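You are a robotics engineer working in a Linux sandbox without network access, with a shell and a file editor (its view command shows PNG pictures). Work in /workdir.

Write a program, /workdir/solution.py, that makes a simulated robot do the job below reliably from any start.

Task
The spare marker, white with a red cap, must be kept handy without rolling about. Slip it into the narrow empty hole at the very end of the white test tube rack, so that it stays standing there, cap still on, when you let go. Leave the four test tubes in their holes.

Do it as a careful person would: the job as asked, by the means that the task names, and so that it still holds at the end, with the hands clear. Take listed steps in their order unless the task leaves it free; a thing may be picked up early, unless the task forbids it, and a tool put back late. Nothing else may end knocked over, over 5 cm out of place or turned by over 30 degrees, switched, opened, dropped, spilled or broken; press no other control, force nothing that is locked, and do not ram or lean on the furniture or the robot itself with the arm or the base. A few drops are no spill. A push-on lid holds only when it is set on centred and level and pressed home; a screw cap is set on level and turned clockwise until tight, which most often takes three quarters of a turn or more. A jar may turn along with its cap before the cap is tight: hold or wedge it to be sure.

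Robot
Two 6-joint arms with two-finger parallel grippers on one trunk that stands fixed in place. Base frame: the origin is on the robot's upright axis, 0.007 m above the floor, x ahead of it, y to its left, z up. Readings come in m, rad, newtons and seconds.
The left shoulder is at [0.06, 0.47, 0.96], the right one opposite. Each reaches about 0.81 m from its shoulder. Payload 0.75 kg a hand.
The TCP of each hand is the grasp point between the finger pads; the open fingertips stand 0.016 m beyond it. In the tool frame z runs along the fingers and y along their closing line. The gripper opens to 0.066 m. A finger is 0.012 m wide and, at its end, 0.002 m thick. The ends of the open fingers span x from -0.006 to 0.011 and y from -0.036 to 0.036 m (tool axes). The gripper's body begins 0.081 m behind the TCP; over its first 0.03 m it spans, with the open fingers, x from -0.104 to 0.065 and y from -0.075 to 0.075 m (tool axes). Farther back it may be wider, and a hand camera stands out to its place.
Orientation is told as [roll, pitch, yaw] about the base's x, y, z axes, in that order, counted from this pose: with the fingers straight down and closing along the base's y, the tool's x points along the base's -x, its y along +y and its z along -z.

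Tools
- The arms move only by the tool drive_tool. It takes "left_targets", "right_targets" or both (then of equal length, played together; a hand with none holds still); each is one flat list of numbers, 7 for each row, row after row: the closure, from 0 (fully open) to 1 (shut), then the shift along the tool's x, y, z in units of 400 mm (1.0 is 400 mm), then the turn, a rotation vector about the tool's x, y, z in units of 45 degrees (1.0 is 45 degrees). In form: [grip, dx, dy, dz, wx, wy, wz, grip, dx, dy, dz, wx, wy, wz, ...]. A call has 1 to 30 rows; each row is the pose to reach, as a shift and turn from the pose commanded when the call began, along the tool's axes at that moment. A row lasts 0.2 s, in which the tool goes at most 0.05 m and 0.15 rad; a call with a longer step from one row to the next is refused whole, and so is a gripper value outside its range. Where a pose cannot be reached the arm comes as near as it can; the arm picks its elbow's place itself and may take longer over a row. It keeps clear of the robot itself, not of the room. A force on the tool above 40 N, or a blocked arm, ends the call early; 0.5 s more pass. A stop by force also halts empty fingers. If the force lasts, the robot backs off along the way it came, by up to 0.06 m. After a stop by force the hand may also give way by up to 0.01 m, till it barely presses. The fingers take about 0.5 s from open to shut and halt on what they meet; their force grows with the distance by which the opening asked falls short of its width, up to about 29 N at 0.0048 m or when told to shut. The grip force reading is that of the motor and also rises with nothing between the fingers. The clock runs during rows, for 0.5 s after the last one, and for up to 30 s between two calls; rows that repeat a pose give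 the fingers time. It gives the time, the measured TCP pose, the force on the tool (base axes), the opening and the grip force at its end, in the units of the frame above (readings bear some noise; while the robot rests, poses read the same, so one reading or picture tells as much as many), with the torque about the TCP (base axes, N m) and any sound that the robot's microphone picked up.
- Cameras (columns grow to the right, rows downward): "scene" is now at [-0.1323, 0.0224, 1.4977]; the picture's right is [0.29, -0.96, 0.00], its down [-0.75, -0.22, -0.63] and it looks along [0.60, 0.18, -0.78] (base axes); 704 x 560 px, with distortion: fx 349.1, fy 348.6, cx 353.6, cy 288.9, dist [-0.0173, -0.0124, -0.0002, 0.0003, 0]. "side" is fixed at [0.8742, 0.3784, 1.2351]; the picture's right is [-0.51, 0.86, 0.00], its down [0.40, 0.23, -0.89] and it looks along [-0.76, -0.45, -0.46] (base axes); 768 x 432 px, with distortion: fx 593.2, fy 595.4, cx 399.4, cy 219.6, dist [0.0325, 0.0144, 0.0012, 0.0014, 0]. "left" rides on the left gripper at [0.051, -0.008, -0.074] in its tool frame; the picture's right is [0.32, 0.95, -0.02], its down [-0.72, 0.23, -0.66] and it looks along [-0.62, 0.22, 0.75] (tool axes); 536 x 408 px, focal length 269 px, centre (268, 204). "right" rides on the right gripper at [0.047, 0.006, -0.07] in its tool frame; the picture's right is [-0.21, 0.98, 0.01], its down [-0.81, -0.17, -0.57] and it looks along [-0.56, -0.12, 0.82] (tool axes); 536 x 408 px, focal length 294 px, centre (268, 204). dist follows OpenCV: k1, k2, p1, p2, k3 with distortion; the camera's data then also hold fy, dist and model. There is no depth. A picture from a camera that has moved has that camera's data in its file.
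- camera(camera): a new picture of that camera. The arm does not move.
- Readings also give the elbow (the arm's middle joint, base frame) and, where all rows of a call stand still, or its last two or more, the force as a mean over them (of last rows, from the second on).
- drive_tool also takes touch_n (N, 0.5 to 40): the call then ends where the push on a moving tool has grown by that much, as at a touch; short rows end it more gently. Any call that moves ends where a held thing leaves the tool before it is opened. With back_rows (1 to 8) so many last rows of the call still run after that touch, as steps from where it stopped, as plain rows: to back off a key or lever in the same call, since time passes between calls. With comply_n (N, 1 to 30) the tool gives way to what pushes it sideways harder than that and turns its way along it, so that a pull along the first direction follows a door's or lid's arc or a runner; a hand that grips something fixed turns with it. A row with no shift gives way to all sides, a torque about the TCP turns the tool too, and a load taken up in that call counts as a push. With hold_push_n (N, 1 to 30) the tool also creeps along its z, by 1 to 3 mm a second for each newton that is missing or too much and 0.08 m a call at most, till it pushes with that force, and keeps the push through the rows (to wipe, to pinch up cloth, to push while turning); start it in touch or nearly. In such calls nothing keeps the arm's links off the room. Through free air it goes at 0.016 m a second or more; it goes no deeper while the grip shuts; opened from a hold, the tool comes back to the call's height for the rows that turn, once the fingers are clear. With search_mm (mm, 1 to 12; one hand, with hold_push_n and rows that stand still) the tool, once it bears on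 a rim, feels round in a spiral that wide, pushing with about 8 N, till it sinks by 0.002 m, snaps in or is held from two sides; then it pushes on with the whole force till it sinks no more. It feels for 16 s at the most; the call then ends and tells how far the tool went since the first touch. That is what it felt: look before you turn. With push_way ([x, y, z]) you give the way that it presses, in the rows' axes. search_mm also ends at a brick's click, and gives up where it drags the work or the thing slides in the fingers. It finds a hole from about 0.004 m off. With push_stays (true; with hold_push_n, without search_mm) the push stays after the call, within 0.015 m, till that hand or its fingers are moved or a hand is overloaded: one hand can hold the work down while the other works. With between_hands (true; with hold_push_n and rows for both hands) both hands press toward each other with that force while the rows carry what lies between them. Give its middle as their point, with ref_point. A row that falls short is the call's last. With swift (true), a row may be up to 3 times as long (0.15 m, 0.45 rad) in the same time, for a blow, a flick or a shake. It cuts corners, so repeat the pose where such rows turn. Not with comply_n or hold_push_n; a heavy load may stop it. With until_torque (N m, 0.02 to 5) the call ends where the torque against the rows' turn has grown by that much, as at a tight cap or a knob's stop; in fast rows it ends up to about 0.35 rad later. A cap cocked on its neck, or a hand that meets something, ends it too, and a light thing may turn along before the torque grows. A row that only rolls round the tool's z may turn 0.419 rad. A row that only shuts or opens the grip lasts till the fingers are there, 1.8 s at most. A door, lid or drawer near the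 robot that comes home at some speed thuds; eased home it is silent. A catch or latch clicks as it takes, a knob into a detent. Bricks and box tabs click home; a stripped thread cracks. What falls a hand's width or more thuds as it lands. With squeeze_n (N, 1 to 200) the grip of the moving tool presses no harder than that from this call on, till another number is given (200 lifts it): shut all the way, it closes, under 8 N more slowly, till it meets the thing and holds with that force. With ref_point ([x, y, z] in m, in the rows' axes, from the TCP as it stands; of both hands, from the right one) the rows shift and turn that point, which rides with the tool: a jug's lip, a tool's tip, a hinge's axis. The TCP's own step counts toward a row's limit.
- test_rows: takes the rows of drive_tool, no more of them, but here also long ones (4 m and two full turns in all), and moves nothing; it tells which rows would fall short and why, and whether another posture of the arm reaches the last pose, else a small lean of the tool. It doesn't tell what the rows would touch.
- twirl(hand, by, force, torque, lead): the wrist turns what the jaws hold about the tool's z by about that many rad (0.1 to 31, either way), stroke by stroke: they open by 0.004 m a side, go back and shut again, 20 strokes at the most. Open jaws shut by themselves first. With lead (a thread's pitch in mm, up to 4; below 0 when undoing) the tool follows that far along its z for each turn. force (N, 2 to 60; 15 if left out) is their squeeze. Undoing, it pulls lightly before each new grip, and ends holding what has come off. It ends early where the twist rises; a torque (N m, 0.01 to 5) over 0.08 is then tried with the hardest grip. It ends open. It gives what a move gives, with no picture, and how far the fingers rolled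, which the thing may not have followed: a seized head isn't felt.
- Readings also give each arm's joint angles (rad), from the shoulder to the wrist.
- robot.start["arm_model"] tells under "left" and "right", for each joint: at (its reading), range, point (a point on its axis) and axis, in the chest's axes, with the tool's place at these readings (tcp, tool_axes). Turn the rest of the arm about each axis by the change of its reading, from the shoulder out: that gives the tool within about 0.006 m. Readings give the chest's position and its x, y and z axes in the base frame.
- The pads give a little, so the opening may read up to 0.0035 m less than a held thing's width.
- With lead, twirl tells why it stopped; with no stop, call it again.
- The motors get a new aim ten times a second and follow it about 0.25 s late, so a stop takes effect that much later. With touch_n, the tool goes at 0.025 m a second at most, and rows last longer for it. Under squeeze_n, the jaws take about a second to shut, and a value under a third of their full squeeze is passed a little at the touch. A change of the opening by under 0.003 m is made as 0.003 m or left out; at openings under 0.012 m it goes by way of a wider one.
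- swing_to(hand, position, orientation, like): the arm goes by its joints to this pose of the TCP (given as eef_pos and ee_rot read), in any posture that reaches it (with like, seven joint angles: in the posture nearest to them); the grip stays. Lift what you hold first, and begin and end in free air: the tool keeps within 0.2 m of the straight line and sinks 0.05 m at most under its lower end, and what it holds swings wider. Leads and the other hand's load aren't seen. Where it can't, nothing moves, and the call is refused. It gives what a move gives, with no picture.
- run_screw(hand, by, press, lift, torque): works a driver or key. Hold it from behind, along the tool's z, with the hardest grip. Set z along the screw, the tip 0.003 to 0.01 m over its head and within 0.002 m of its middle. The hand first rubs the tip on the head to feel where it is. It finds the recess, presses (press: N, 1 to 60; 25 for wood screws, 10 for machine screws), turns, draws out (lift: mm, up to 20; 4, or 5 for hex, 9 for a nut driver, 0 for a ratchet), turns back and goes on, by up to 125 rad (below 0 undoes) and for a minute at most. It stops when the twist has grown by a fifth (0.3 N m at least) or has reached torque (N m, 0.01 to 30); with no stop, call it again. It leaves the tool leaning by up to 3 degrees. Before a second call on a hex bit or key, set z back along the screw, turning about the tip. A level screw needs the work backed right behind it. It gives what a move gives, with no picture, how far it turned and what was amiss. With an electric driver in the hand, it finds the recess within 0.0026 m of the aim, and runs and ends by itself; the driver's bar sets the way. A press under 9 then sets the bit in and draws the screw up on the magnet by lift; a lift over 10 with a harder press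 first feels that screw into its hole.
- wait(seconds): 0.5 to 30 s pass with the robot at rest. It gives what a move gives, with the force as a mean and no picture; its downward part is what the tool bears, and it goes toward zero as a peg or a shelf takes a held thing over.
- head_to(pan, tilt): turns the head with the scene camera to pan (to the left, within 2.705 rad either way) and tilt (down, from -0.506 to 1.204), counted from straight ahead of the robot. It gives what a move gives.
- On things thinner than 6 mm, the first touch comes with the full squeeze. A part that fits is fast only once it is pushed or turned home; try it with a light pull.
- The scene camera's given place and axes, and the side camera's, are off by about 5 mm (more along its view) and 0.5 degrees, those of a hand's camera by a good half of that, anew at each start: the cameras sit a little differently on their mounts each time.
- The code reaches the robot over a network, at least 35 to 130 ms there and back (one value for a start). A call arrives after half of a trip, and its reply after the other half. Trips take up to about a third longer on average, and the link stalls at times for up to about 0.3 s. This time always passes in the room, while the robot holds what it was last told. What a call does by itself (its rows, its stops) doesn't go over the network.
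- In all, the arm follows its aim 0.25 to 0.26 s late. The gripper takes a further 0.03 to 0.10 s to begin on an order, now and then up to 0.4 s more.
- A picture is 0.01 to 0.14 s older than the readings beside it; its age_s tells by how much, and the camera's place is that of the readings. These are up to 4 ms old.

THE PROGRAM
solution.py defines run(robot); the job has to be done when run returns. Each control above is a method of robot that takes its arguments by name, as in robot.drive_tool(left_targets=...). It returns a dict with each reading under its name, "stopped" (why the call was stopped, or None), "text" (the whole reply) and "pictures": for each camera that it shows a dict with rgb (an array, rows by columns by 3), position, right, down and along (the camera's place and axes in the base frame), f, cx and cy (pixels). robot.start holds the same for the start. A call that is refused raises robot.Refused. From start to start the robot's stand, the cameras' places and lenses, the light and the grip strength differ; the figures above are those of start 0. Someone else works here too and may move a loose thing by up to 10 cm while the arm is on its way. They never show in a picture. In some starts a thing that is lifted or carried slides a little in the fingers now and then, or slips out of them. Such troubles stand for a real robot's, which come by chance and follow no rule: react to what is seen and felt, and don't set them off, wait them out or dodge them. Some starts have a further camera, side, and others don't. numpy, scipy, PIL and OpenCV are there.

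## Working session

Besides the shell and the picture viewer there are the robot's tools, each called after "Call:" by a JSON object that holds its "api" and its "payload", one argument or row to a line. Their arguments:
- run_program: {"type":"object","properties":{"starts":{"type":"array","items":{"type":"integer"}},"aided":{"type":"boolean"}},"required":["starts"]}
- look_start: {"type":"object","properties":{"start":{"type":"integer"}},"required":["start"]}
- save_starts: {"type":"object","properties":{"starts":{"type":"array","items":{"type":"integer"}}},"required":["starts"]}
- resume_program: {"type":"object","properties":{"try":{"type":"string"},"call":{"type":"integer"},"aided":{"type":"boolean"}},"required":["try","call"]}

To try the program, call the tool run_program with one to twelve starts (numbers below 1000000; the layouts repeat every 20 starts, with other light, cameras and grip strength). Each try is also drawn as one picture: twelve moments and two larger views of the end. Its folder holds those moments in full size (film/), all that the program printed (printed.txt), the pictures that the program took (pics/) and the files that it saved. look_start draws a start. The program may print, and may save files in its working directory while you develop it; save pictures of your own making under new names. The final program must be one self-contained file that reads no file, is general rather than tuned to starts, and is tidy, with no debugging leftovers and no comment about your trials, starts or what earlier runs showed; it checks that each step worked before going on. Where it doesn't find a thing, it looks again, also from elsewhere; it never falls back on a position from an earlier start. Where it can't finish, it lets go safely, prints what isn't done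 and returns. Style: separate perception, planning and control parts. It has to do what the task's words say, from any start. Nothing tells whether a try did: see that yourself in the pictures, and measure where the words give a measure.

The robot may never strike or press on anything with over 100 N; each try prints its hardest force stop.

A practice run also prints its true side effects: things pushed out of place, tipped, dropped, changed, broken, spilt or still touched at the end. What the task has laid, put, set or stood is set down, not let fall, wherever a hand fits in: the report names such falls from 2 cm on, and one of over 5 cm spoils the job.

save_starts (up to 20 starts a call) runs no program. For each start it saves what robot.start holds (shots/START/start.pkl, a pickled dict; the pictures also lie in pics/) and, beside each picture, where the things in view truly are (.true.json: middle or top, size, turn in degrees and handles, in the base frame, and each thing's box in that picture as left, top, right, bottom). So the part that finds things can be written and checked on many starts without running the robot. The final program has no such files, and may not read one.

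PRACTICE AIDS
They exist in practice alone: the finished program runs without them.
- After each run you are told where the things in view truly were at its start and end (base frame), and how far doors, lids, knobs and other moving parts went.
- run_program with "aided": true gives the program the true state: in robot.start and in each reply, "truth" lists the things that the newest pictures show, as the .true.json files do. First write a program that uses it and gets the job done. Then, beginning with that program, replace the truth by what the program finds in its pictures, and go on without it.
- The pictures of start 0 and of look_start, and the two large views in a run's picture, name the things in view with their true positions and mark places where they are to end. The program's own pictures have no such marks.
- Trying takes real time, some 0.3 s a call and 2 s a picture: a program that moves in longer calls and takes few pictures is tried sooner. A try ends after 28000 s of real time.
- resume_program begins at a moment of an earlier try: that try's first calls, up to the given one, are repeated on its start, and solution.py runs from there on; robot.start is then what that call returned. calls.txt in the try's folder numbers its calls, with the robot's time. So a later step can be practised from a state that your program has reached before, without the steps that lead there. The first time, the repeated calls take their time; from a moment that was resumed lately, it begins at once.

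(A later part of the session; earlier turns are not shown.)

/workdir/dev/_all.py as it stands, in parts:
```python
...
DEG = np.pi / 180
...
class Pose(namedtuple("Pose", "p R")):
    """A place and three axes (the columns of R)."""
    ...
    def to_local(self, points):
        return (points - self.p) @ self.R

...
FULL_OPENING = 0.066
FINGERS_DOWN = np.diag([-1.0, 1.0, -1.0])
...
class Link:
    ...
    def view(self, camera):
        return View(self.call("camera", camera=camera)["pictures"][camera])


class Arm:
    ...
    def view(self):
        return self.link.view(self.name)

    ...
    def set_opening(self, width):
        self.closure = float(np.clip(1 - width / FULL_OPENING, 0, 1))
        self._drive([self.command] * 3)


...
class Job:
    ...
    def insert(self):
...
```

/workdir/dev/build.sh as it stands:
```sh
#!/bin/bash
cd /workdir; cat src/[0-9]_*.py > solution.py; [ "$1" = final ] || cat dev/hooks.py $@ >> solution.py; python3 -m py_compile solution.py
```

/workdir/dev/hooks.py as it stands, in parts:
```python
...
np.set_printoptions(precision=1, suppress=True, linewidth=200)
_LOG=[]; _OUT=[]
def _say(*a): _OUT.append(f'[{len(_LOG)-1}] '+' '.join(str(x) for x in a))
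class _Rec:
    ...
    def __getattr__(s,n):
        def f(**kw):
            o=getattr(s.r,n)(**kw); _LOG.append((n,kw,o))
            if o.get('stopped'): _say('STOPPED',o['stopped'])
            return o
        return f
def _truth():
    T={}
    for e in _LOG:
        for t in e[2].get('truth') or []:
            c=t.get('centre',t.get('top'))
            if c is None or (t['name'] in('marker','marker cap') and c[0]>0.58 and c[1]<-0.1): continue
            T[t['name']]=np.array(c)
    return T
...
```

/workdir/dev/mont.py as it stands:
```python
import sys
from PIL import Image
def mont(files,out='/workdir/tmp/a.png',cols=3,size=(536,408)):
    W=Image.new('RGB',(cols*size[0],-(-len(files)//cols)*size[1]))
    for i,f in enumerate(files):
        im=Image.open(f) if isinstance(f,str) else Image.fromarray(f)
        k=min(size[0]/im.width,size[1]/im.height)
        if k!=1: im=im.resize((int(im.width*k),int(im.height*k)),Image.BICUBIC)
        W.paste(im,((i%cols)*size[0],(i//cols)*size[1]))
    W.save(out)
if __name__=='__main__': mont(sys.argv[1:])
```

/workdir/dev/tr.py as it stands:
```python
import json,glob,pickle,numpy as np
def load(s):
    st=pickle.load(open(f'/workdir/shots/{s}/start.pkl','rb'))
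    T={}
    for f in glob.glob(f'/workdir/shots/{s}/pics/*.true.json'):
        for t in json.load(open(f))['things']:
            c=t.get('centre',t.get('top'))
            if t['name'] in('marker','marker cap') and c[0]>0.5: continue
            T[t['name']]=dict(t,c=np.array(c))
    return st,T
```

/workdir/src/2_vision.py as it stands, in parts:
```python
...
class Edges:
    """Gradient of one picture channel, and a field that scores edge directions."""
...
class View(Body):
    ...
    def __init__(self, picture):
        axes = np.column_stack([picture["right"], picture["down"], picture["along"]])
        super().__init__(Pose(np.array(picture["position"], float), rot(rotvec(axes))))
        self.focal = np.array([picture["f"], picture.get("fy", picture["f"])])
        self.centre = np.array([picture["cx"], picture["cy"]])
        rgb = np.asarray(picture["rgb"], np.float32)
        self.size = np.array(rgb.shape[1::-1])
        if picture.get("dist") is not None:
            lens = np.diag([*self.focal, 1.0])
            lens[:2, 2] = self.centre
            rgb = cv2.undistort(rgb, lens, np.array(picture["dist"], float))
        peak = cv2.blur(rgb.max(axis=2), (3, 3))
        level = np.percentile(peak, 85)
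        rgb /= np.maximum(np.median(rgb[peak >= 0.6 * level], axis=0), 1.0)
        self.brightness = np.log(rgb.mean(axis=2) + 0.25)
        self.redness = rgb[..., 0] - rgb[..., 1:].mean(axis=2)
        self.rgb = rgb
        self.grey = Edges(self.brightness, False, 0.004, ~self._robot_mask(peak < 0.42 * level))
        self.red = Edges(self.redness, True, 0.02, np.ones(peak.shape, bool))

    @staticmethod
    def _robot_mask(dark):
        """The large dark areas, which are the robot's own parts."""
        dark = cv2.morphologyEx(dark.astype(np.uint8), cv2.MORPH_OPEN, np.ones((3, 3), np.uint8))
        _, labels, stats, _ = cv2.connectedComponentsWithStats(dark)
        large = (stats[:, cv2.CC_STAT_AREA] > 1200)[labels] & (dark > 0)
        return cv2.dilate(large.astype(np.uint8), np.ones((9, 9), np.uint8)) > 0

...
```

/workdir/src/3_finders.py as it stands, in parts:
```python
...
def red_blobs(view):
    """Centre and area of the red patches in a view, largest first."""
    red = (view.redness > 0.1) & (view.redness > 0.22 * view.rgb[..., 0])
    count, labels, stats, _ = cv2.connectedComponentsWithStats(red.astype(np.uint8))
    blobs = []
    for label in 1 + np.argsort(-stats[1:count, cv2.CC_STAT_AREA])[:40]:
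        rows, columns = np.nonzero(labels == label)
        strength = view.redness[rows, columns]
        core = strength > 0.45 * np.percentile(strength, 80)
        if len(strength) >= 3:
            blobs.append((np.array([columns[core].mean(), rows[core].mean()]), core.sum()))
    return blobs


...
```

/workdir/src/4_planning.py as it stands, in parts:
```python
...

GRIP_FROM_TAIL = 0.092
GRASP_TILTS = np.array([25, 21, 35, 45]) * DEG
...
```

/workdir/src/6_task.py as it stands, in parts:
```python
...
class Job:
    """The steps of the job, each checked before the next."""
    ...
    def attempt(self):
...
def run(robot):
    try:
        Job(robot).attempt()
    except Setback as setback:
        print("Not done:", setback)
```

View /workdir/tmp/a.png

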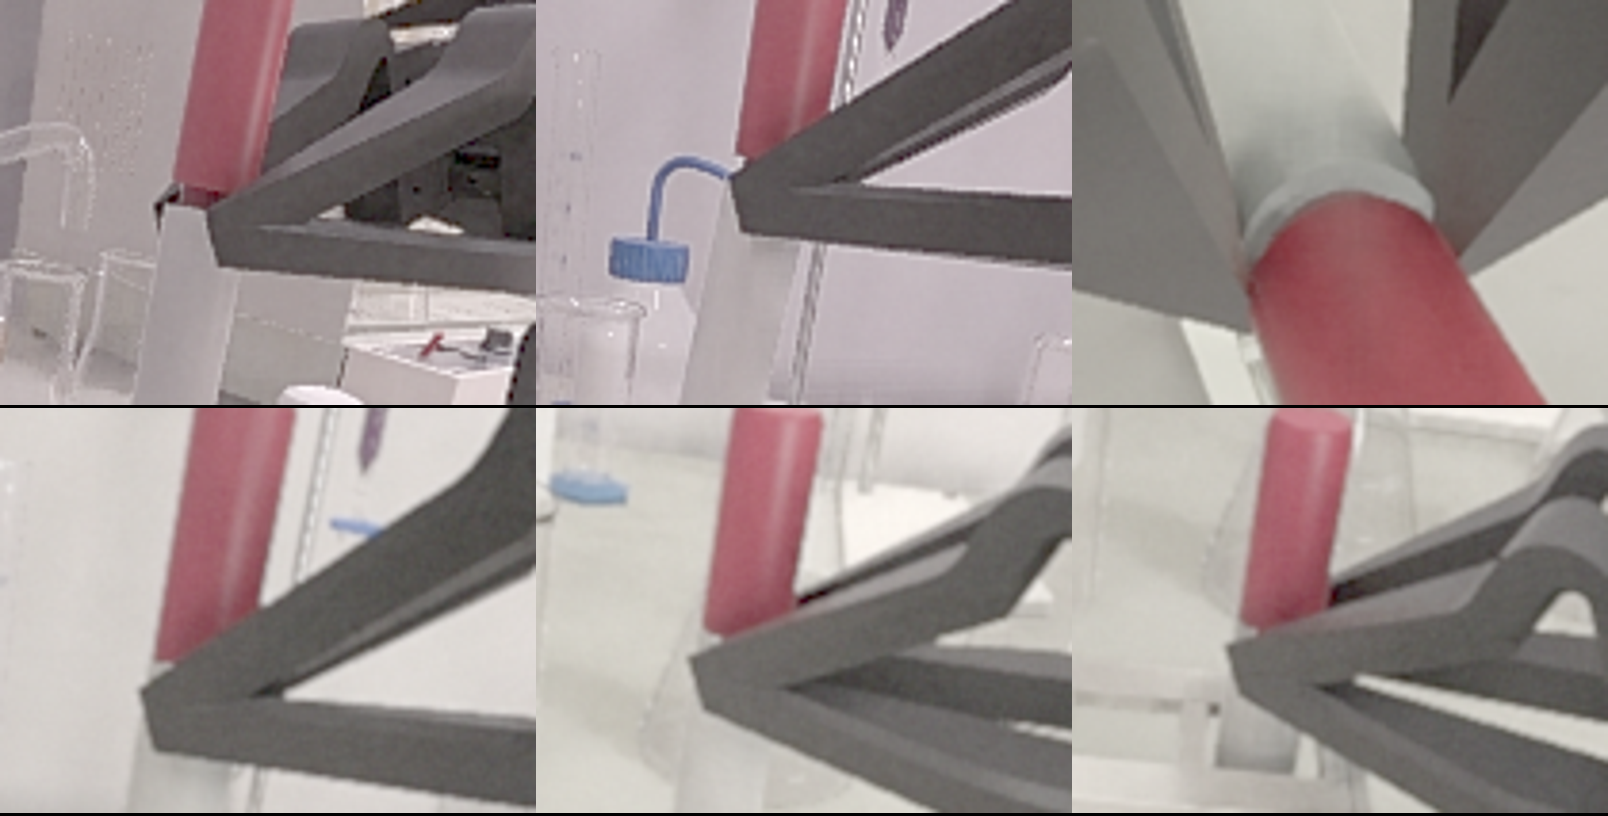

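```bash
cd /workdir && python3 - <<'E'
import re
def sub(f,a,b):
    s=open(f).read(); assert s.count(a)==1,(f,a,s.count(a)); open(f,'w').write(s.replace(a,b))
sub('src/4_planning.py','GRIP_FROM_TAIL = 0.092','GRIP_FROM_TAIL = 0.116')
sub('src/2_vision.py','''        self.grey = Edges(self.brightness, False, 0.004, ~self._robot_mask(peak < 0.42 * level))
        self.red = Edges(self.redness, True, 0.02, np.ones(peak.shape, bool))
''','''        self.is_red = (self.redness > 0.1) & (self.redness > 0.22 * rgb[..., 0])
        unhidden = ~self._robot_mask((peak < 0.42 * level) & ~self.is_red)
        self.grey = Edges(self.brightness, False, 0.004, unhidden)
        self.red = Edges(self.redness, True, 0.02, unhidden | ndimage.binary_dilation(self.is_red, iterations=3))
''')
sub('src/3_finders.py','''    red = (view.redness > 0.1) & (view.redness > 0.22 * view.rgb[..., 0])
    count, labels, stats, _ = cv2.connectedComponentsWithStats(red.astype(np.uint8))''','''    count, labels, stats, _ = cv2.connectedComponentsWithStats(view.is_red.astype(np.uint8))''')
sub('src/6_task.py','''    try:
        Job(robot).attempt()
    except Setback as setback:
        print("Not done:", setback)''','''    job = Job(robot)
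    for _ in range(4):
        try:
            job.attempt()
            return
        except Setback as setback:
            print("Not done:", setback)
            if job.holder.holds_marker:
                return
            job.holder.set_opening(FULL_OPENING)
''')
s=open('dev/hooks.py').read()
s=s.replace('''            return o
''','''            for a in('left','right'):
                if a+'_targets' in kw and kw[a+'_targets'][0]==1.0 and o.get('truth'):
                    T=_truth(); P=Pose(np.array(o[a+'_eef_pos']),Rotation.from_euler("xyz",o[a+'_ee_rot']).as_matrix()@FINGERS_DOWN)
                    c=P.to_local(T['marker cap'])*1e3; m=P.to_local(T['marker'])*1e3; x=np.r_[c,m]
                    if not _H or np.abs(x-_H[-1]).max()>2.5 or o[a+'_finger_force']<20:
                        _H.append(x); _say('  inhand cap',c,'ang',round(np.arctan2(m[2]-c[2],c[0]-m[0])/DEG),'d',round(np.linalg.norm(c-m),1),'f',o[a+'_finger_force'],'t',o['time_s'])
            return o
''').replace('_LOG=[];','_H=[]; _LOG=[];')
open('dev/hooks.py','w').write(s)
E
cat > dev/sub.py <<'E'
def sub(f,a,b):
    f='/workdir/'+f; s=open(f).read(); assert s.count(a)==1,(f,a,s.count(a)); open(f,'w').write(s.replace(a,b))
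E
dev/build.sh
```

```text
(no output)
```

Call:
{"api": "run_program", "payload": {
  "starts": [0,2,3,4,5,6,7,8],
  "aided": true
}}

```text
start 0: the program ran to its end; ended at 38 s after 22 calls; force stops 0; side effects: marker red/cap is still touched; picture: runs/007_start0/film.png
truly, at the start (base frame, m): marker middle [0.376, -0.014, 0.8], turned -91.0 degrees; sixth rack hole top [0.491, 0.123, 0.797], turned -87.0 degrees; marker cap middle [0.324, -0.013, 0.8], turned -91.0 degrees; test tube middle [0.488, 0.175, 0.872], turned -87.0 degrees; test tube middle [0.487, 0.201, 0.872], turned -87.0 degrees; test tube middle [0.485, 0.227, 0.872], turned -87.0 degrees; test tube middle [0.484, 0.253, 0.872], turned -87.0 degrees; test tube rack middle [0.488, 0.188, 0.83], turned -87.0 degrees; conical flask middle [0.63, 0.108, 0.865], turned -116.0 degrees; stirring rod middle [0.567, -0.275, 0.796], turned -87.0 degrees; conical flask middle [0.658, -0.128, 0.865], turned -121.0 degrees
truly, at the end (base frame, m): marker middle [0.377, -0.014, 0.818], turned -90.0 degrees; sixth rack hole top [0.491, 0.123, 0.797], turned -87.0 degrees; marker cap middle [0.325, -0.015, 0.818], turned -90.0 degrees; test tube middle [0.488, 0.175, 0.872], turned -87.0 degrees; test tube rack middle [0.488, 0.188, 0.83], turned -87.0 degrees; test tube middle [0.487, 0.201, 0.872], turned -87.0 degrees; test tube middle [0.485, 0.227, 0.872], turned -87.0 degrees; test tube middle [0.484, 0.253, 0.872], turned -87.0 degrees; conical flask middle [0.63, 0.108, 0.865], turned -116.0 degrees; conical flask middle [0.658, -0.128, 0.865], turned -121.0 degrees; stirring rod middle [0.567, -0.275, 0.796], turned -87.0 degrees; right glassware cupboard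 door middle [0.356, -0.108, 0.431], turned to 0.0 degrees (shut 0.0, open 108.0); conical flask middle [0.744, 0.004, 0.865], turned -117.0 degrees
truly, parts that move: right glassware cupboard door turns from 0 (shut) to 108 (open) degrees: 0 at the start, 0 to 0 on the way, 0 at the end; left glassware cupboard door turns from 0 (shut) to 108 (open) degrees: 0 at the start, 0 to 0 on the way, 0 at the end
Not done: the marker is not seen in the fingers

start 2: the program ran to its end; ended at 37 s after 21 calls; force stops 0; side effects: marker red/cap is still touched; picture: runs/007_start2/film.png
truly, at the start (base frame, m): marker middle [0.345, -0.052, 0.806], turned -83.0 degrees; sixth rack hole top [0.428, 0.097, 0.803], turned -91.0 degrees; test tube middle [0.429, 0.149, 0.878], turned -91.0 degrees; test tube middle [0.43, 0.175, 0.878], turned -91.0 degrees; test tube middle [0.431, 0.201, 0.878], turned -91.0 degrees; test tube middle [0.431, 0.227, 0.878], turned -91.0 degrees; marker cap middle [0.293, -0.058, 0.806], turned -83.0 degrees; test tube rack middle [0.43, 0.162, 0.836], turned -91.0 degrees; conical flask middle [0.585, 0.141, 0.871], turned -20.0 degrees; lab beaker middle [0.556, 0.261, 0.846], turned -138.0 degrees; stirring rod middle [0.587, -0.199, 0.802], turned -67.0 degrees; conical flask middle [0.643, -0.04, 0.871], turned -86.0 degrees; conical flask middle [0.694, -0.139, 0.871], turned -52.0 degrees; bottle cap middle [0.598, 0.452, 0.952], turned -67.0 degrees
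truly, at the end (base frame, m): marker middle [0.342, -0.051, 0.827], turned -85.0 degrees; sixth rack hole top [0.428, 0.097, 0.803], turned -91.0 degrees; marker cap middle [0.29, -0.057, 0.827], turned -84.0 degrees; test tube middle [0.429, 0.149, 0.878], turned -91.0 degrees; test tube rack middle [0.43, 0.162, 0.836], turned -91.0 degrees; test tube middle [0.431, 0.227, 0.878], turned -91.0 degrees; test tube middle [0.431, 0.201, 0.878], turned -91.0 degrees; test tube middle [0.43, 0.175, 0.878], turned -91.0 degrees; stirring rod middle [0.587, -0.199, 0.802], turned -67.0 degrees; bottle cap middle [0.598, 0.452, 0.952], turned -67.0 degrees; conical flask middle [0.643, -0.04, 0.871], turned -86.0 degrees; bottle cap middle [0.546, 0.547, 0.952], turned -91.0 degrees; conical flask middle [0.585, 0.141, 0.871], turned -20.0 degrees; lab beaker middle [0.556, 0.261, 0.846], turned -138.0 degrees; sample bottle middle [0.598, 0.452, 0.878], turned -67.0 degrees; sample bottle middle [0.546, 0.547, 0.878], turned -91.0 degrees
truly, parts that move: right glassware cupboard door turns from 0 (shut) to 108 (open) degrees: 0 at the start, 0 to 0 on the way, 0 at the end
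Not done: the marker is not seen in the fingers

start 3: the program ran to its end; ended at 97 s after 62 calls; force stops 0; side effects: none; picture: runs/007_start3/film.png
truly, at the start (base frame, m): marker middle [0.343, -0.03, 0.811], turned -88.0 degrees; sixth rack hole top [0.483, 0.113, 0.808], turned -79.0 degrees; marker cap middle [0.291, -0.032, 0.811], turned -88.0 degrees; test tube middle [0.468, 0.19, 0.883], turned -79.0 degrees; test tube middle [0.463, 0.215, 0.883], turned -79.0 degrees; test tube middle [0.473, 0.164, 0.883], turned -79.0 degrees; test tube middle [0.458, 0.241, 0.883], turned -79.0 degrees; stirring rod middle [0.543, -0.177, 0.807], turned -69.0 degrees; conical flask middle [0.576, 0.066, 0.876], turned -62.0 degrees; conical flask middle [0.618, -0.146, 0.876], turned -113.0 degrees; test tube rack middle [0.471, 0.177, 0.841], turned -79.0 degrees; conical flask middle [0.718, -0.041, 0.876], turned -21.0 degrees; lab beaker middle [0.607, 0.33, 0.851], turned -44.0 degrees
truly, at the end (base frame, m): marker middle [0.484, 0.115, 0.87], turned 93.0 degrees; sixth rack hole top [0.483, 0.113, 0.808], turned -79.0 degrees; test tube middle [0.458, 0.241, 0.883], turned -79.0 degrees; test tube middle [0.463, 0.215, 0.883], turned -79.0 degrees; test tube middle [0.468, 0.19, 0.883], turned -79.0 degrees; test tube middle [0.473, 0.164, 0.883], turned -79.0 degrees; marker cap middle [0.484, 0.115, 0.923], turned 93.0 degrees; test tube rack middle [0.471, 0.177, 0.841], turned -79.0 degrees; bottle cap middle [0.621, 0.454, 0.957], turned -27.0 degrees; lab beaker middle [0.607, 0.33, 0.851], turned -44.0 degrees; stirring rod middle [0.543, -0.177, 0.807], turned -69.0 degrees; sample bottle middle [0.621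, 0.455, 0.883], turned -27.0 degrees; sample bottle middle [0.596, 0.549, 0.883], turned -96.0 degrees; conical flask middle [0.618, -0.146, 0.876], turned -113.0 degrees; conical flask middle [0.576, 0.066, 0.876], turned -62.0 degrees; dial middle [0.676, -0.359, 0.852], turned to 0.0 degrees (shut 0.0, open 355.0)
truly, parts that move: right glassware cupboard door turns from 0 (shut) to 108 (open) degrees: 0 at the start, 0 to 0 on the way, 0 at the end; dial turns from 0 (shut) to 355 (open) degrees: 0 at the start, 0 to 0 on the way, 0 at the end

start 4: the program ran to its end; ended at 59 s after 26 calls; force stops 0; side effects: none; picture: runs/007_start4/film.png
truly, at the start (base frame, m): marker middle [0.374, 0.0, 0.817], turned -87.0 degrees; sixth rack hole top [0.485, 0.152, 0.814], turned -101.0 degrees; test tube middle [0.495, 0.203, 0.889], turned -101.0 degrees; test tube middle [0.5, 0.228, 0.889], turned -101.0 degrees; test tube middle [0.505, 0.254, 0.889], turned -101.0 degrees; test tube middle [0.51, 0.279, 0.889], turned -101.0 degrees; marker cap middle [0.322, -0.002, 0.817], turned -87.0 degrees; test tube rack middle [0.498, 0.215, 0.847], turned -101.0 degrees; lab beaker middle [0.623, 0.296, 0.857], turned -84.0 degrees; stirring rod middle [0.628, -0.236, 0.813], turned -78.0 degrees; conical flask middle [0.684, 0.147, 0.882], turned -129.0 degrees; conical flask middle [0.71, -0.096, 0.882], turned -139.0 degrees; bottle cap middle [0.662, 0.479, 0.963], turned -91.0 degrees; lab beaker middle [0.726, 0.323, 0.857], turned 37.0 degrees; sample bottle middle [0.662, 0.479, 0.889], turned -91.0 degrees; conical flask middle [0.725, 0.035, 0.882], turned -104.0 degrees
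truly, at the end (base frame, m): marker middle [0.374, 0.0, 0.817], turned -87.0 degrees; sixth rack hole top [0.485, 0.152, 0.814], turned -101.0 degrees; test tube middle [0.51, 0.279, 0.889], turned -101.0 degrees; test tube middle [0.505, 0.254, 0.889], turned -101.0 degrees; test tube middle [0.5, 0.228, 0.889], turned -101.0 degrees; test tube middle [0.495, 0.203, 0.889], turned -101.0 degrees; test tube rack middle [0.498, 0.215, 0.847], turned -101.0 degrees; lab beaker middle [0.623, 0.296, 0.857], turned -84.0 degrees; bottle cap middle [0.662, 0.479, 0.963], turned -91.0 degrees; bottle cap middle [0.616, 0.584, 0.963], turned -95.0 degrees; marker cap middle [0.322, -0.002, 0.817], turned -87.0 degrees; sample bottle middle [0.662, 0.479, 0.889], turned -91.0 degrees
Not done: no hand reaches both the marker and the hole
Not done: no hand reaches both the marker and the hole
Not done: no hand reaches both the marker and the hole
Not done: no hand reaches both the marker and the hole

start 5: the program ran to its end; ended at 141 s after 86 calls; force stops 0; side effects: none; picture: runs/007_start5/film.png
truly, at the start (base frame, m): marker middle [0.327, -0.127, 0.805], turned -96.0 degrees; sixth rack hole top [0.477, -0.014, 0.802], turned -79.0 degrees; test tube middle [0.451, 0.114, 0.877], turned -79.0 degrees; test tube middle [0.456, 0.088, 0.877], turned -79.0 degrees; test tube middle [0.461, 0.063, 0.877], turned -79.0 degrees; test tube middle [0.466, 0.037, 0.877], turned -79.0 degrees; test tube rack middle [0.464, 0.05, 0.835], turned -79.0 degrees; marker cap middle [0.275, -0.121, 0.805], turned -96.0 degrees; lab beaker middle [0.625, 0.17, 0.845], turned -33.0 degrees; conical flask middle [0.585, -0.068, 0.87], turned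 -81.0 degrees; lab beaker middle [0.676, 0.044, 0.845], turned -49.0 degrees; bottle cap middle [0.671, 0.306, 0.951], turned -131.0 degrees; conical flask middle [0.575, -0.283, 0.87], turned -143.0 degrees; stirring rod middle [0.508, -0.325, 0.801], turned -74.0 degrees; sample bottle middle [0.671, 0.306, 0.877], turned -131.0 degrees; bottle cap middle [0.653, 0.415, 0.951], turned -104.0 degrees
truly, at the end (base frame, m): marker middle [0.476, -0.011, 0.864], turned 20.0 degrees; sixth rack hole top [0.477, -0.014, 0.802], turned -79.0 degrees; test tube middle [0.451, 0.114, 0.877], turned -79.0 degrees; stirring rod middle [0.508, -0.325, 0.801], turned -74.0 degrees; test tube middle [0.456, 0.088, 0.877], turned -79.0 degrees; conical flask middle [0.575, -0.283, 0.87], turned -143.0 degrees; test tube middle [0.461, 0.063, 0.877], turned -79.0 degrees; bottle cap middle [0.653, 0.415, 0.951], turned -104.0 degrees; bottle cap middle [0.671, 0.306, 0.951], turned -131.0 degrees; test tube middle [0.466, 0.037, 0.877], turned -79.0 degrees; marker cap middle [0.476, -0.011, 0.916], turned 20.0 degrees; test tube rack middle [0.464, 0.05, 0.835], turned -79.0 degrees; sample bottle middle [0.653, 0.415, 0.877], turned -104.0 degrees; dial middle [0.616, -0.496, 0.845], turned to 0.0 degrees (shut 0.0, open 355.0); sample bottle middle [0.671, 0.306, 0.877], turned -131.0 degrees; lab beaker middle [0.625, 0.17, 0.845], turned -33.0 degrees
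truly, parts that move: right glassware cupboard door turns from 0 (shut) to 108 (open) degrees: 0 at the start, 0 to 0 on the way, 0 at the end; dial turns from 0 (shut) to 355 (open) degrees: 0 at the start, 0 to 0 on the way, 0 at the end
Not done: the right arm was stopped: stopped in row 4 (right hand): the held thing left the tool; the commanded pose is now the measured one

start 6: the program ran to its end; ended at 101 s after 61 calls; force stops 0; side effects: none; picture: runs/007_start6/film.png
truly, at the start (base frame, m): marker middle [0.31, -0.103, 0.817], turned -96.0 degrees; sixth rack hole top [0.422, 0.025, 0.814], turned -103.0 degrees; test tube middle [0.434, 0.076, 0.889], turned -103.0 degrees; test tube middle [0.44, 0.101, 0.889], turned -103.0 degrees; test tube middle [0.445, 0.126, 0.889], turned -103.0 degrees; test tube middle [0.451, 0.152, 0.889], turned -103.0 degrees; marker cap middle [0.258, -0.098, 0.817], turned -96.0 degrees; test tube rack middle [0.437, 0.088, 0.847], turned -103.0 degrees; lab beaker middle [0.56, 0.127, 0.857], turned -73.0 degrees; stirring rod middle [0.517, -0.368, 0.813], turned -84.0 degrees; conical flask middle [0.624, -0.245, 0.882], turned -132.0 degrees; conical flask middle [0.641, -0.127, 0.882], turned -59.0 degrees; conical flask middle [0.622, 0.032, 0.882], turned -44.0 degrees
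truly, at the end (base frame, m): marker middle [0.427, 0.026, 0.876], turned 105.0 degrees; sixth rack hole top [0.423, 0.025, 0.814], turned -102.0 degrees; test tube middle [0.451, 0.152, 0.889], turned -102.0 degrees; test tube middle [0.446, 0.126, 0.889], turned -102.0 degrees; test tube middle [0.44, 0.101, 0.889], turned -102.0 degrees; test tube middle [0.435, 0.076, 0.889], turned -102.0 degrees; stirring rod middle [0.517, -0.368, 0.813], turned -84.0 degrees; marker cap middle [0.427, 0.026, 0.928], turned 105.0 degrees; bottle cap middle [0.648, 0.34, 0.963], turned -85.0 degrees; test tube rack middle [0.437, 0.088, 0.847], turned -102.0 degrees; bottle cap middle [0.636, 0.438, 0.963], turned -104.0 degrees; lab beaker middle [0.56, 0.127, 0.857], turned -73.0 degrees; dial middle [0.598, -0.473, 0.857], turned to 0.0 degrees (shut 0.0, open 355.0); conical flask middle [0.624, -0.245, 0.882], turned -132.0 degrees; sample bottle middle [0.648, 0.34, 0.889], turned -85.0 degrees; sample bottle middle [0.636, 0.438, 0.889], turned -104.0 degrees
truly, parts that move: dial turns from 0 (shut) to 355 (open) degrees: 0 at the start, 0 to 0 on the way, 0 at the end; right glassware cupboard door turns from 0 (shut) to 108 (open) degrees: 0 at the start, 0 to 0 on the way, 0 at the end

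start 7: the program ran to its end; ended at 101 s after 64 calls; force stops 0; side effects: none; picture: runs/007_start7/film.png
truly, at the start (base frame, m): marker middle [0.307, -0.018, 0.803], turned -92.0 degrees; sixth rack hole top [0.446, 0.122, 0.8], turned -89.0 degrees; test tube middle [0.444, 0.174, 0.875], turned -89.0 degrees; test tube middle [0.444, 0.2, 0.875], turned -89.0 degrees; test tube middle [0.443, 0.226, 0.875], turned -89.0 degrees; marker cap middle [0.255, -0.016, 0.803], turned -92.0 degrees; test tube middle [0.442, 0.252, 0.875], turned -89.0 degrees; conical flask middle [0.54, -0.136, 0.868], turned -84.0 degrees; test tube rack middle [0.444, 0.187, 0.833], turned -89.0 degrees; stirring rod middle [0.465, -0.276, 0.799], turned -79.0 degrees; conical flask middle [0.556, 0.116, 0.868], turned -97.0 degrees; conical flask middle [0.671, -0.066, 0.868], turned -89.0 degrees; lab beaker middle [0.631, 0.217, 0.843], turned -58.0 degrees; marker middle [0.676, -0.26, 0.803], turned 68.0 degrees; dial middle [0.616, -0.37, 0.843], turned to 0.0 degrees (shut 0.0, open 355.0); bottle cap middle [0.629, 0.446, 0.949], turned -41.0 degrees
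truly, at the end (base frame, m): marker middle [0.445, 0.123, 0.862], turned 93.0 degrees; sixth rack hole top [0.446, 0.122, 0.8], turned -89.0 degrees; test tube middle [0.442, 0.252, 0.875], turned -89.0 degrees; test tube middle [0.443, 0.226, 0.875], turned -89.0 degrees; test tube middle [0.444, 0.2, 0.875], turned -89.0 degrees; test tube middle [0.444, 0.174, 0.875], turned -89.0 degrees; marker cap middle [0.445, 0.123, 0.914], turned 93.0 degrees; test tube rack middle [0.444, 0.187, 0.833], turned -89.0 degrees; stirring rod middle [0.465, -0.276, 0.799], turned -79.0 degrees; bottle cap middle [0.629, 0.446, 0.949], turned -41.0 degrees; bottle cap middle [0.601, 0.541, 0.949], turned -100.0 degrees; conical flask middle [0.54, -0.136, 0.868], turned -84.0 degrees; distiller power switch middle [0.601, -0.503, 0.889], turned to -0.0 degrees (shut 0.0, open 50.0); dial middle [0.616, -0.37, 0.843], turned to 0.0 degrees (shut 0.0, open 355.0); conical flask middle [0.556, 0.116, 0.868], turned -97.0 degrees; sample bottle middle [0.629, 0.446, 0.875], turned -41.0 degrees
truly, parts that move: dial turns from 0 (shut) to 355 (open) degrees: 0 at the start, 0 to 0 on the way, 0 at the end; right glassware cupboard door turns from 0 (shut) to 108 (open) degrees: 0 at the start, 0 to 0 on the way, 0 at the end; distiller power switch turns from 0 (shut) to 50 (open) degrees: -0 at the start, -0 to -0 on the way, -0 at the end

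start 8: the program ran to its end; ended at 101 s after 65 calls; force stops 0; side effects: none; picture: runs/007_start8/film.png
truly, at the start (base frame, m): marker middle [0.329, -0.097, 0.817], turned -97.0 degrees; sixth rack hole top [0.466, 0.019, 0.814], turned -92.0 degrees; marker cap middle [0.277, -0.09, 0.817], turned -97.0 degrees; test tube middle [0.469, 0.097, 0.889], turned -92.0 degrees; test tube middle [0.468, 0.071, 0.889], turned -92.0 degrees; test tube middle [0.47, 0.123, 0.889], turned -92.0 degrees; test tube middle [0.471, 0.149, 0.889], turned -92.0 degrees; test tube rack middle [0.468, 0.084, 0.847], turned -92.0 degrees; conical flask middle [0.587, -0.041, 0.882], turned -139.0 degrees; stirring rod middle [0.517, -0.357, 0.813], turned -88.0 degrees; conical flask middle [0.624, -0.252, 0.882], turned -123.0 degrees; conical flask middle [0.648, -0.144, 0.882], turned -82.0 degrees; lab beaker middle [0.622, 0.107, 0.857], turned -114.0 degrees
truly, at the end (base frame, m): marker middle [0.47, 0.02, 0.876], turned 104.0 degrees; sixth rack hole top [0.468, 0.019, 0.814], turned -92.0 degrees; test tube middle [0.471, 0.149, 0.889], turned -92.0 degrees; test tube middle [0.47, 0.123, 0.889], turned -92.0 degrees; test tube middle [0.47, 0.097, 0.889], turned -92.0 degrees; stirring rod middle [0.517, -0.357, 0.813], turned -88.0 degrees; test tube middle [0.469, 0.071, 0.889], turned -92.0 degrees; marker cap middle [0.47, 0.02, 0.929], turned 104.0 degrees; test tube rack middle [0.469, 0.084, 0.847], turned -92.0 degrees; bottle cap middle [0.672, 0.332, 0.963], turned -43.0 degrees; bottle cap middle [0.667, 0.438, 0.963], turned -105.0 degrees; conical flask middle [0.624, -0.252, 0.882], turned -123.0 degrees; dial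 middle [0.609, -0.472, 0.858], turned to 0.0 degrees (shut 0.0, open 355.0); sample bottle middle [0.672, 0.332, 0.889], turned -43.0 degrees; kitchen timer middle [0.609, -0.472, 0.827], turned -112.0 degrees; sample bottle middle [0.667, 0.438, 0.889], turned -105.0 degrees
truly, parts that move: right glassware cupboard door turns from 0 (shut) to 108 (open) degrees: 0 at the start, 0 to 0 on the way, 0 at the end; dial turns from 0 (shut) to 355 (open) degrees: 0 at the start, 0 to 0 on the way, 0 at the end
```

```bash
cd /workdir && for s in 0 2 3 5 6 7 8; do echo == $s; grep -v "lower False" runs/007_start$s/dbg.txt | cut -c1-130; done; python3 - <<'E'
import sys; sys.path.insert(0,'/workdir/dev')
from lib import *
ims=[]
for s in (0,2,3):
    L=pickle.load(open(f'runs/007_start{s}/log.pkl','rb'))
    c=[e for e in L[:24] if e[0]=='camera' and e[1]['camera']=='right']
    ims+=[c[-2][2]['pictures']['right']['rgb'],c[-1][2]['pictures']['right']['rgb']]
mont(ims[0::2]+ims[1::2],size=(402,306))
E
```

```text
== 0
[7] holder left
[19] lower True [-0.9 -0.1 15.3] [-10.4  26.4  10.4]
[20]   inhand cap [ 1.3 10.  12.6] ang 28 d 52.0 f 28.8 t 36.7
[22] SETBACK the marker is not seen in the fingers
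== 2
[7] holder right
[18] lower True [ 0.7 -1.1 16.2] [-4.9 -8.2 13.6]
[19]   inhand cap [ 8.6 -3.3 10.2] ang 28 d 51.5 f 33.2 t 35.3
[21] SETBACK the marker is not seen in the fingers
== 3
[7] holder right
[19] lower True [ 0.4  0.4 15.3] [ -4.1 -13.7  10. ]
[20]   inhand cap [-0.9 -2.4 13.5] ang 25 d 52.0 f 32.3 t 35.0
[22] grip [-101.6   -4.    60.2] [ 90.4   0.9 -42.7] 0.0137
[23]   inhand cap [ 1.7 -2.8 13.4] ang 25 d 52.2 f 31.7 t 45.3
[25] grip [-101.4   -4.3   60.2] [ 90.3   0.9 -43. ] 0.0137
[28] acquire [32.  -7.4 39.3] [-0.9  0.4] sc 1.000 cl 0.74 0.93 ERR [0.9 0.7 0.7] [0.4 1.3]
[30] track [-0.7 -1.5 19.9] [-0.5 -0.2] sc 1.000 cl 0.72 0.92 ERR [0.2 1.1 0.4] [-0.3  0.9]
[32] triangulate [-0.7 -1.9 20.2] [-0.3 -0.9] sc 0.998 cl 0.66 0.96 ERR [ 0.4 -0.1  0.7] [-0.1  0.2]
[36] track [ 0.1 -0.8  5.3] [-0.1 -0. ] sc 0.998 cl 0.67 0.95 ERR [0.1 0.1 0.8] [ 1.  -0.2]
[40] track [ 0.  -0.3 -9.4] [-0.   0.1] sc 0.998 cl 0.68 0.91 ERR [1.2 0.7 1.1] [-0.   0.1]
[45] track [ -0.5   0.5 -39.6] [-0.   0.1] sc 0.998 cl 0.69 0.89 ERR [0.5 0.4 0.9] [ 1.  -0.1]
[50] track [ -1.5  -1.2 -55.4] [0.2 0. ] sc 0.998 cl 0.69 0.85 ERR [1.  0.5 1.1] [0.2 0. ]
[55] lower True [1.3 0.1 2.6] [-4.8 -7.1  6.2]
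[56] track [  0.3   1.2 -71.2] [0.2 0.4] sc 0.998 cl 0.70 0.91 ERR [1.5 1.4 0.3] [ 0.  -0.7]
== 5
[7] holder right
[19] lower True [ 1.3  0.3 18. ] [-1.6 -6.9 12.7]
[20]   inhand cap [-0.8 -0.7 10.3] ang 24 d 52.2 f 32.9 t 37.5
[22] grip [-99.8  -3.5  62.4] [ 90.3   0.1 -43. ] 0.0136
[23] STOPPED stopped in row 4 (right hand): the held thing left the tool; the commanded pose is now the measured one
[23]   inhand cap [ 36.7 -10.8  85.2] ang 23 d 52.0 f 16.2 t 42.8
[23] SETBACK the right arm was stopped: stopped in row 4 (right hand): the held thing left the tool; the commanded pose is now the
[30] holder right
[41] lower True [ 0.5  1.  17.7] [-3.   0.2 14.1]
[42]   inhand cap [-2.1  0.3 10.3] ang 23 d 52.2 f 33.1 t 79.7
[44] grip [-100.7   -5.6   61.5] [ 90.7   1.8 -42.2] 0.0136
[45]   inhand cap [ 0.2 -7.6 17.2] ang 24 d 52.0 f 33.4 t 89.5
[46] grip [-100.4   -5.2   61.7] [ 90.6   1.7 -42.3] 0.0136
[49] acquire [26.3 -1.7 44.5] [-0.9 -0.1] sc 1.000 cl 0.75 0.96 ERR [1.2 1.2 2. ] [0.5 0.6]
[51] track [ 0.9 -0.6 21.1] [-0.   0.3] sc 1.000 cl 0.72 0.96 ERR [2.2 0.4 1.6] [ 1. -0.]
[53] triangulate [ 0.8 -0.9 21.4] [-0.9 -0.2] sc 0.995 cl 0.73 0.96 ERR [ 1.  -0.5  1.9] [ 0.1 -0.5]
[56] track [-0.   0.2  7.6] [-0.7  0.1] sc 0.995 cl 0.73 0.96 ERR [0.2 0.  1.1] [ 0.4 -0.2]
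[60] track [-1.4 -1.1 -9.7] [0.4 0.5] sc 0.995 cl 0.72 0.83 ERR [0.3 0.1 1.7] [0.4 0.5]
[69] track [  0.2  -0.2 -42.9] [-0.3  0.6] sc 0.995 cl 0.72 0.91 ERR [1.2 1.2 0.6] [-0.6 -0.4]
[73] track [ -0.9  -0.9 -57.7] [-0.2  0.2] sc 0.995 cl 0.71 0.83 ERR [1.3 0.7 0.8] [-0.2  0.2]
[74]   inhand cap [  2.5 -10.4  17.2] ang 22 d 52.0 f 33.0 t 123.2
[79] lower True [0.5 2.2 3.1] [5.3 3.1 6.5]
[80] track [ -3.3   1.5 -71.1] [ 1.1 -0. ] sc 0.995 cl 0.72 0.87 ERR [0.1 1.9 0.4] [ 1.1 -0. ]
== 6
[7] holder right
[18] lower True [ 0.4  1.2 18.5] [-0.8  3.6 14.5]
[19]   inhand cap [ 4.6 -6.2 12.9] ang 27 d 52.2 f 32.5 t 36.7
[21] grip [-99.6  -3.2  62.8] [ 90.5  -0.9 -42.5] 0.0135
[22]   inhand cap [9.5 7.  4.2] ang 27 d 53.1 f 33.1 t 46.8
[23] grip [-99.8  -2.9  63.1] [ 90.5  -0.9 -42.6] 0.0135
[26] acquire [34.8 11.8 53.8] [3.8 5.2] sc 1.000 cl 0.68 0.90 ERR [ 0.3 -1.9  1.9] [1.6 0.2]
[27]   inhand cap [5.8 7.5 4.8] ang 28 d 52.0 f 33.0 t 62.3
[28] track [ 1.5  2.3 18.8] [-0.9  0.1] sc 1.000 cl 0.68 0.96 ERR [ 1.1 -0.5  1.3] [0.1 0.4]
[30] triangulate [ 1.6  2.3 19. ] [-1.8 -0.4] sc 0.998 cl 0.72 0.95 ERR [ 0.3 -1.1  1.5] [0.4 0.1]
[35] track [0.  0.7 5. ] [-0.3  0.1] sc 0.998 cl 0.73 0.95 ERR [ 0.2 -1.2  1.5] [-0.3  0.1]
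[38] track [  2.2   0.2 -10.2] [-0.8  0.3] sc 0.998 cl 0.72 0.79 ERR [-0.1 -1.8  1.3] [0.3 0.6]
[43]   inhand cap [ 6.9 10.   4.8] ang 28 d 53.0 f 32.4 t 79.0
[44] track [ -0.    0.8 -38.4] [-0.2  0.1] sc 0.998 cl 0.72 0.88 ERR [ 0.4 -2.   2.1] [-0.2  0.1]
[48] track [  1.  -1. -56.] [-0.1  0.2] sc 0.998 cl 0.72 0.74 ERR [ 0.1 -2.   1.5] [-0.1  0.2]
[54] lower True [0.7 2.  3.9] [1.5 0.6 5.3]
[55] track [ -2.2  -0.3 -69.8] [0.5 0.4] sc 0.998 cl 0.71 0.80 ERR [ 0.3 -3.6  1.7] [0.3 1.4]
== 7
[7] holder right
[19] lower True [ 0.5 -0.5 15.1] [ -3.3 -16.2   7.9]
[20]   inhand cap [-5.6 -3.3 16.3] ang 24 d 52.0 f 33.0 t 36.4
[22] grip [-101.    -3.7   59.9] [ 90.    0.2 -43.6] 0.0136
[25] grip [-76.1 -29.8  92.7] [ 71.   19.9 -67.6] 0.0136
[28] acquire [27.8  2.2 40.8] [-2.3 -1.1] sc 1.000 cl 0.73 0.97 ERR [0.4 3.2 1.3] [0.2 1.9]
[30] track [ 0.2 -3.2 22.2] [-0.3 -0.5] sc 1.000 cl 0.72 0.93 ERR [0.3 1.2 0.7] [0.9 0.5]
[32] triangulate [ 0.  -3.1 22.4] [-0.2 -1. ] sc 1.001 cl 0.69 0.97 ERR [1.3 0.7 0.9] [-0.1  0.1]
[37] track [-0.   0.3  6. ] [ 0.2 -0. ] sc 1.001 cl 0.68 0.96 ERR [0.2 0.3 0.5] [ 0.2 -0. ]
[41] track [ 0.9  1.6 -6.6] [-0.2 -0.1] sc 1.001 cl 0.69 0.96 ERR [0.5 0.5 0.9] [ 0.8 -0.2]
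[47] track [  0.1   0.4 -41. ] [-0.   0.1] sc 1.001 cl 0.70 0.91 ERR [1.1 1.4 0.5] [-0.1 -1. ]
[51] track [  0.3  -0.8 -57.9] [0.  0.2] sc 1.001 cl 0.71 0.96 ERR [0.5 1.4 0.6] [1.1 0.1]
[57] lower True [0.6 0.2 2.3] [-0.9 -1.   4.8]
[58] track [  0.1   0.5 -71.7] [-0.  0.] sc 1.001 cl 0.71 0.96 ERR [ 1.1  1.5 -0.2] [-0.  0.]
== 8
[7] holder right
[18] lower True [-0.3  0.2 19. ] [ -5.  -12.7   7.2]
[19]   inhand cap [11.9 -6.4 10. ] ang 28 d 52.3 f 31.9 t 36.6
[21] grip [-97.6  -2.9  63.3] [ 90.1  -0.4 -43.4] 0.0137
[22]   inhand cap [13.8  9.4 -1.4] ang 28 d 52.0 f 32.3 t 46.5
[23] grip [-95.9  -2.7  64.6] [ 89.1   0.4 -45.4] 0.0137
[26] acquire [50.  14.1 54.1] [3.9 1.3] sc 1.000 cl 0.72 0.96 ERR [0.  2.1 1.5] [1.6 1.3]
[28] track [ 1.3 -1.6 19.2] [-0.6  0.3] sc 1.000 cl 0.71 0.96 ERR [1.7 0.8 0.7] [0.5 0.3]
[30] triangulate [ 1.2 -1.8 19.5] [-1.4 -0.3] sc 0.996 cl 0.74 0.97 ERR [ 0.7 -0.1  1. ] [-0.3 -0.3]
[33] track [0.4 0.1 8. ] [-0.6 -0.1] sc 0.996 cl 0.74 0.96 ERR [ 0.7 -1.1  1.5] [-0.6  1. ]
[34]   inhand cap [12.6 10.4 -1.3] ang 27 d 53.0 f 32.2 t 69.7
[38] track [ 0.8  1.  -8.2] [-0.2 -0.1] sc 0.996 cl 0.74 0.94 ERR [-0.4 -1.1  1.3] [ 0.9 -0.2]
[47] track [  0.9  -0.4 -44.3] [-0.1  0.1] sc 0.996 cl 0.75 0.91 ERR [-0.3 -1.3  2.2] [1.  0.1]
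[51] track [  0.2  -1.4 -56.4] [-0.2  0.2] sc 0.996 cl 0.75 0.84 ERR [ 0.  -1.2  2.1] [-0.2  0.2]
[55]   inhand cap [11.2 12.9 -1.5] ang 27 d 52.0 f 32.1 t 84.6
[58] lower True [0.9 1.5 3.9] [0.5 0.3 5.7]
[59] track [ -2.   -0.1 -69.3] [0.9 0.3] sc 0.996 cl 0.73 0.82 ERR [-1.1 -2.8  2.2] [0.9 0.3]Traceback (most recent call last):
  File "<stdin>", line 7, in <module>
IndexError: list index out of range
```

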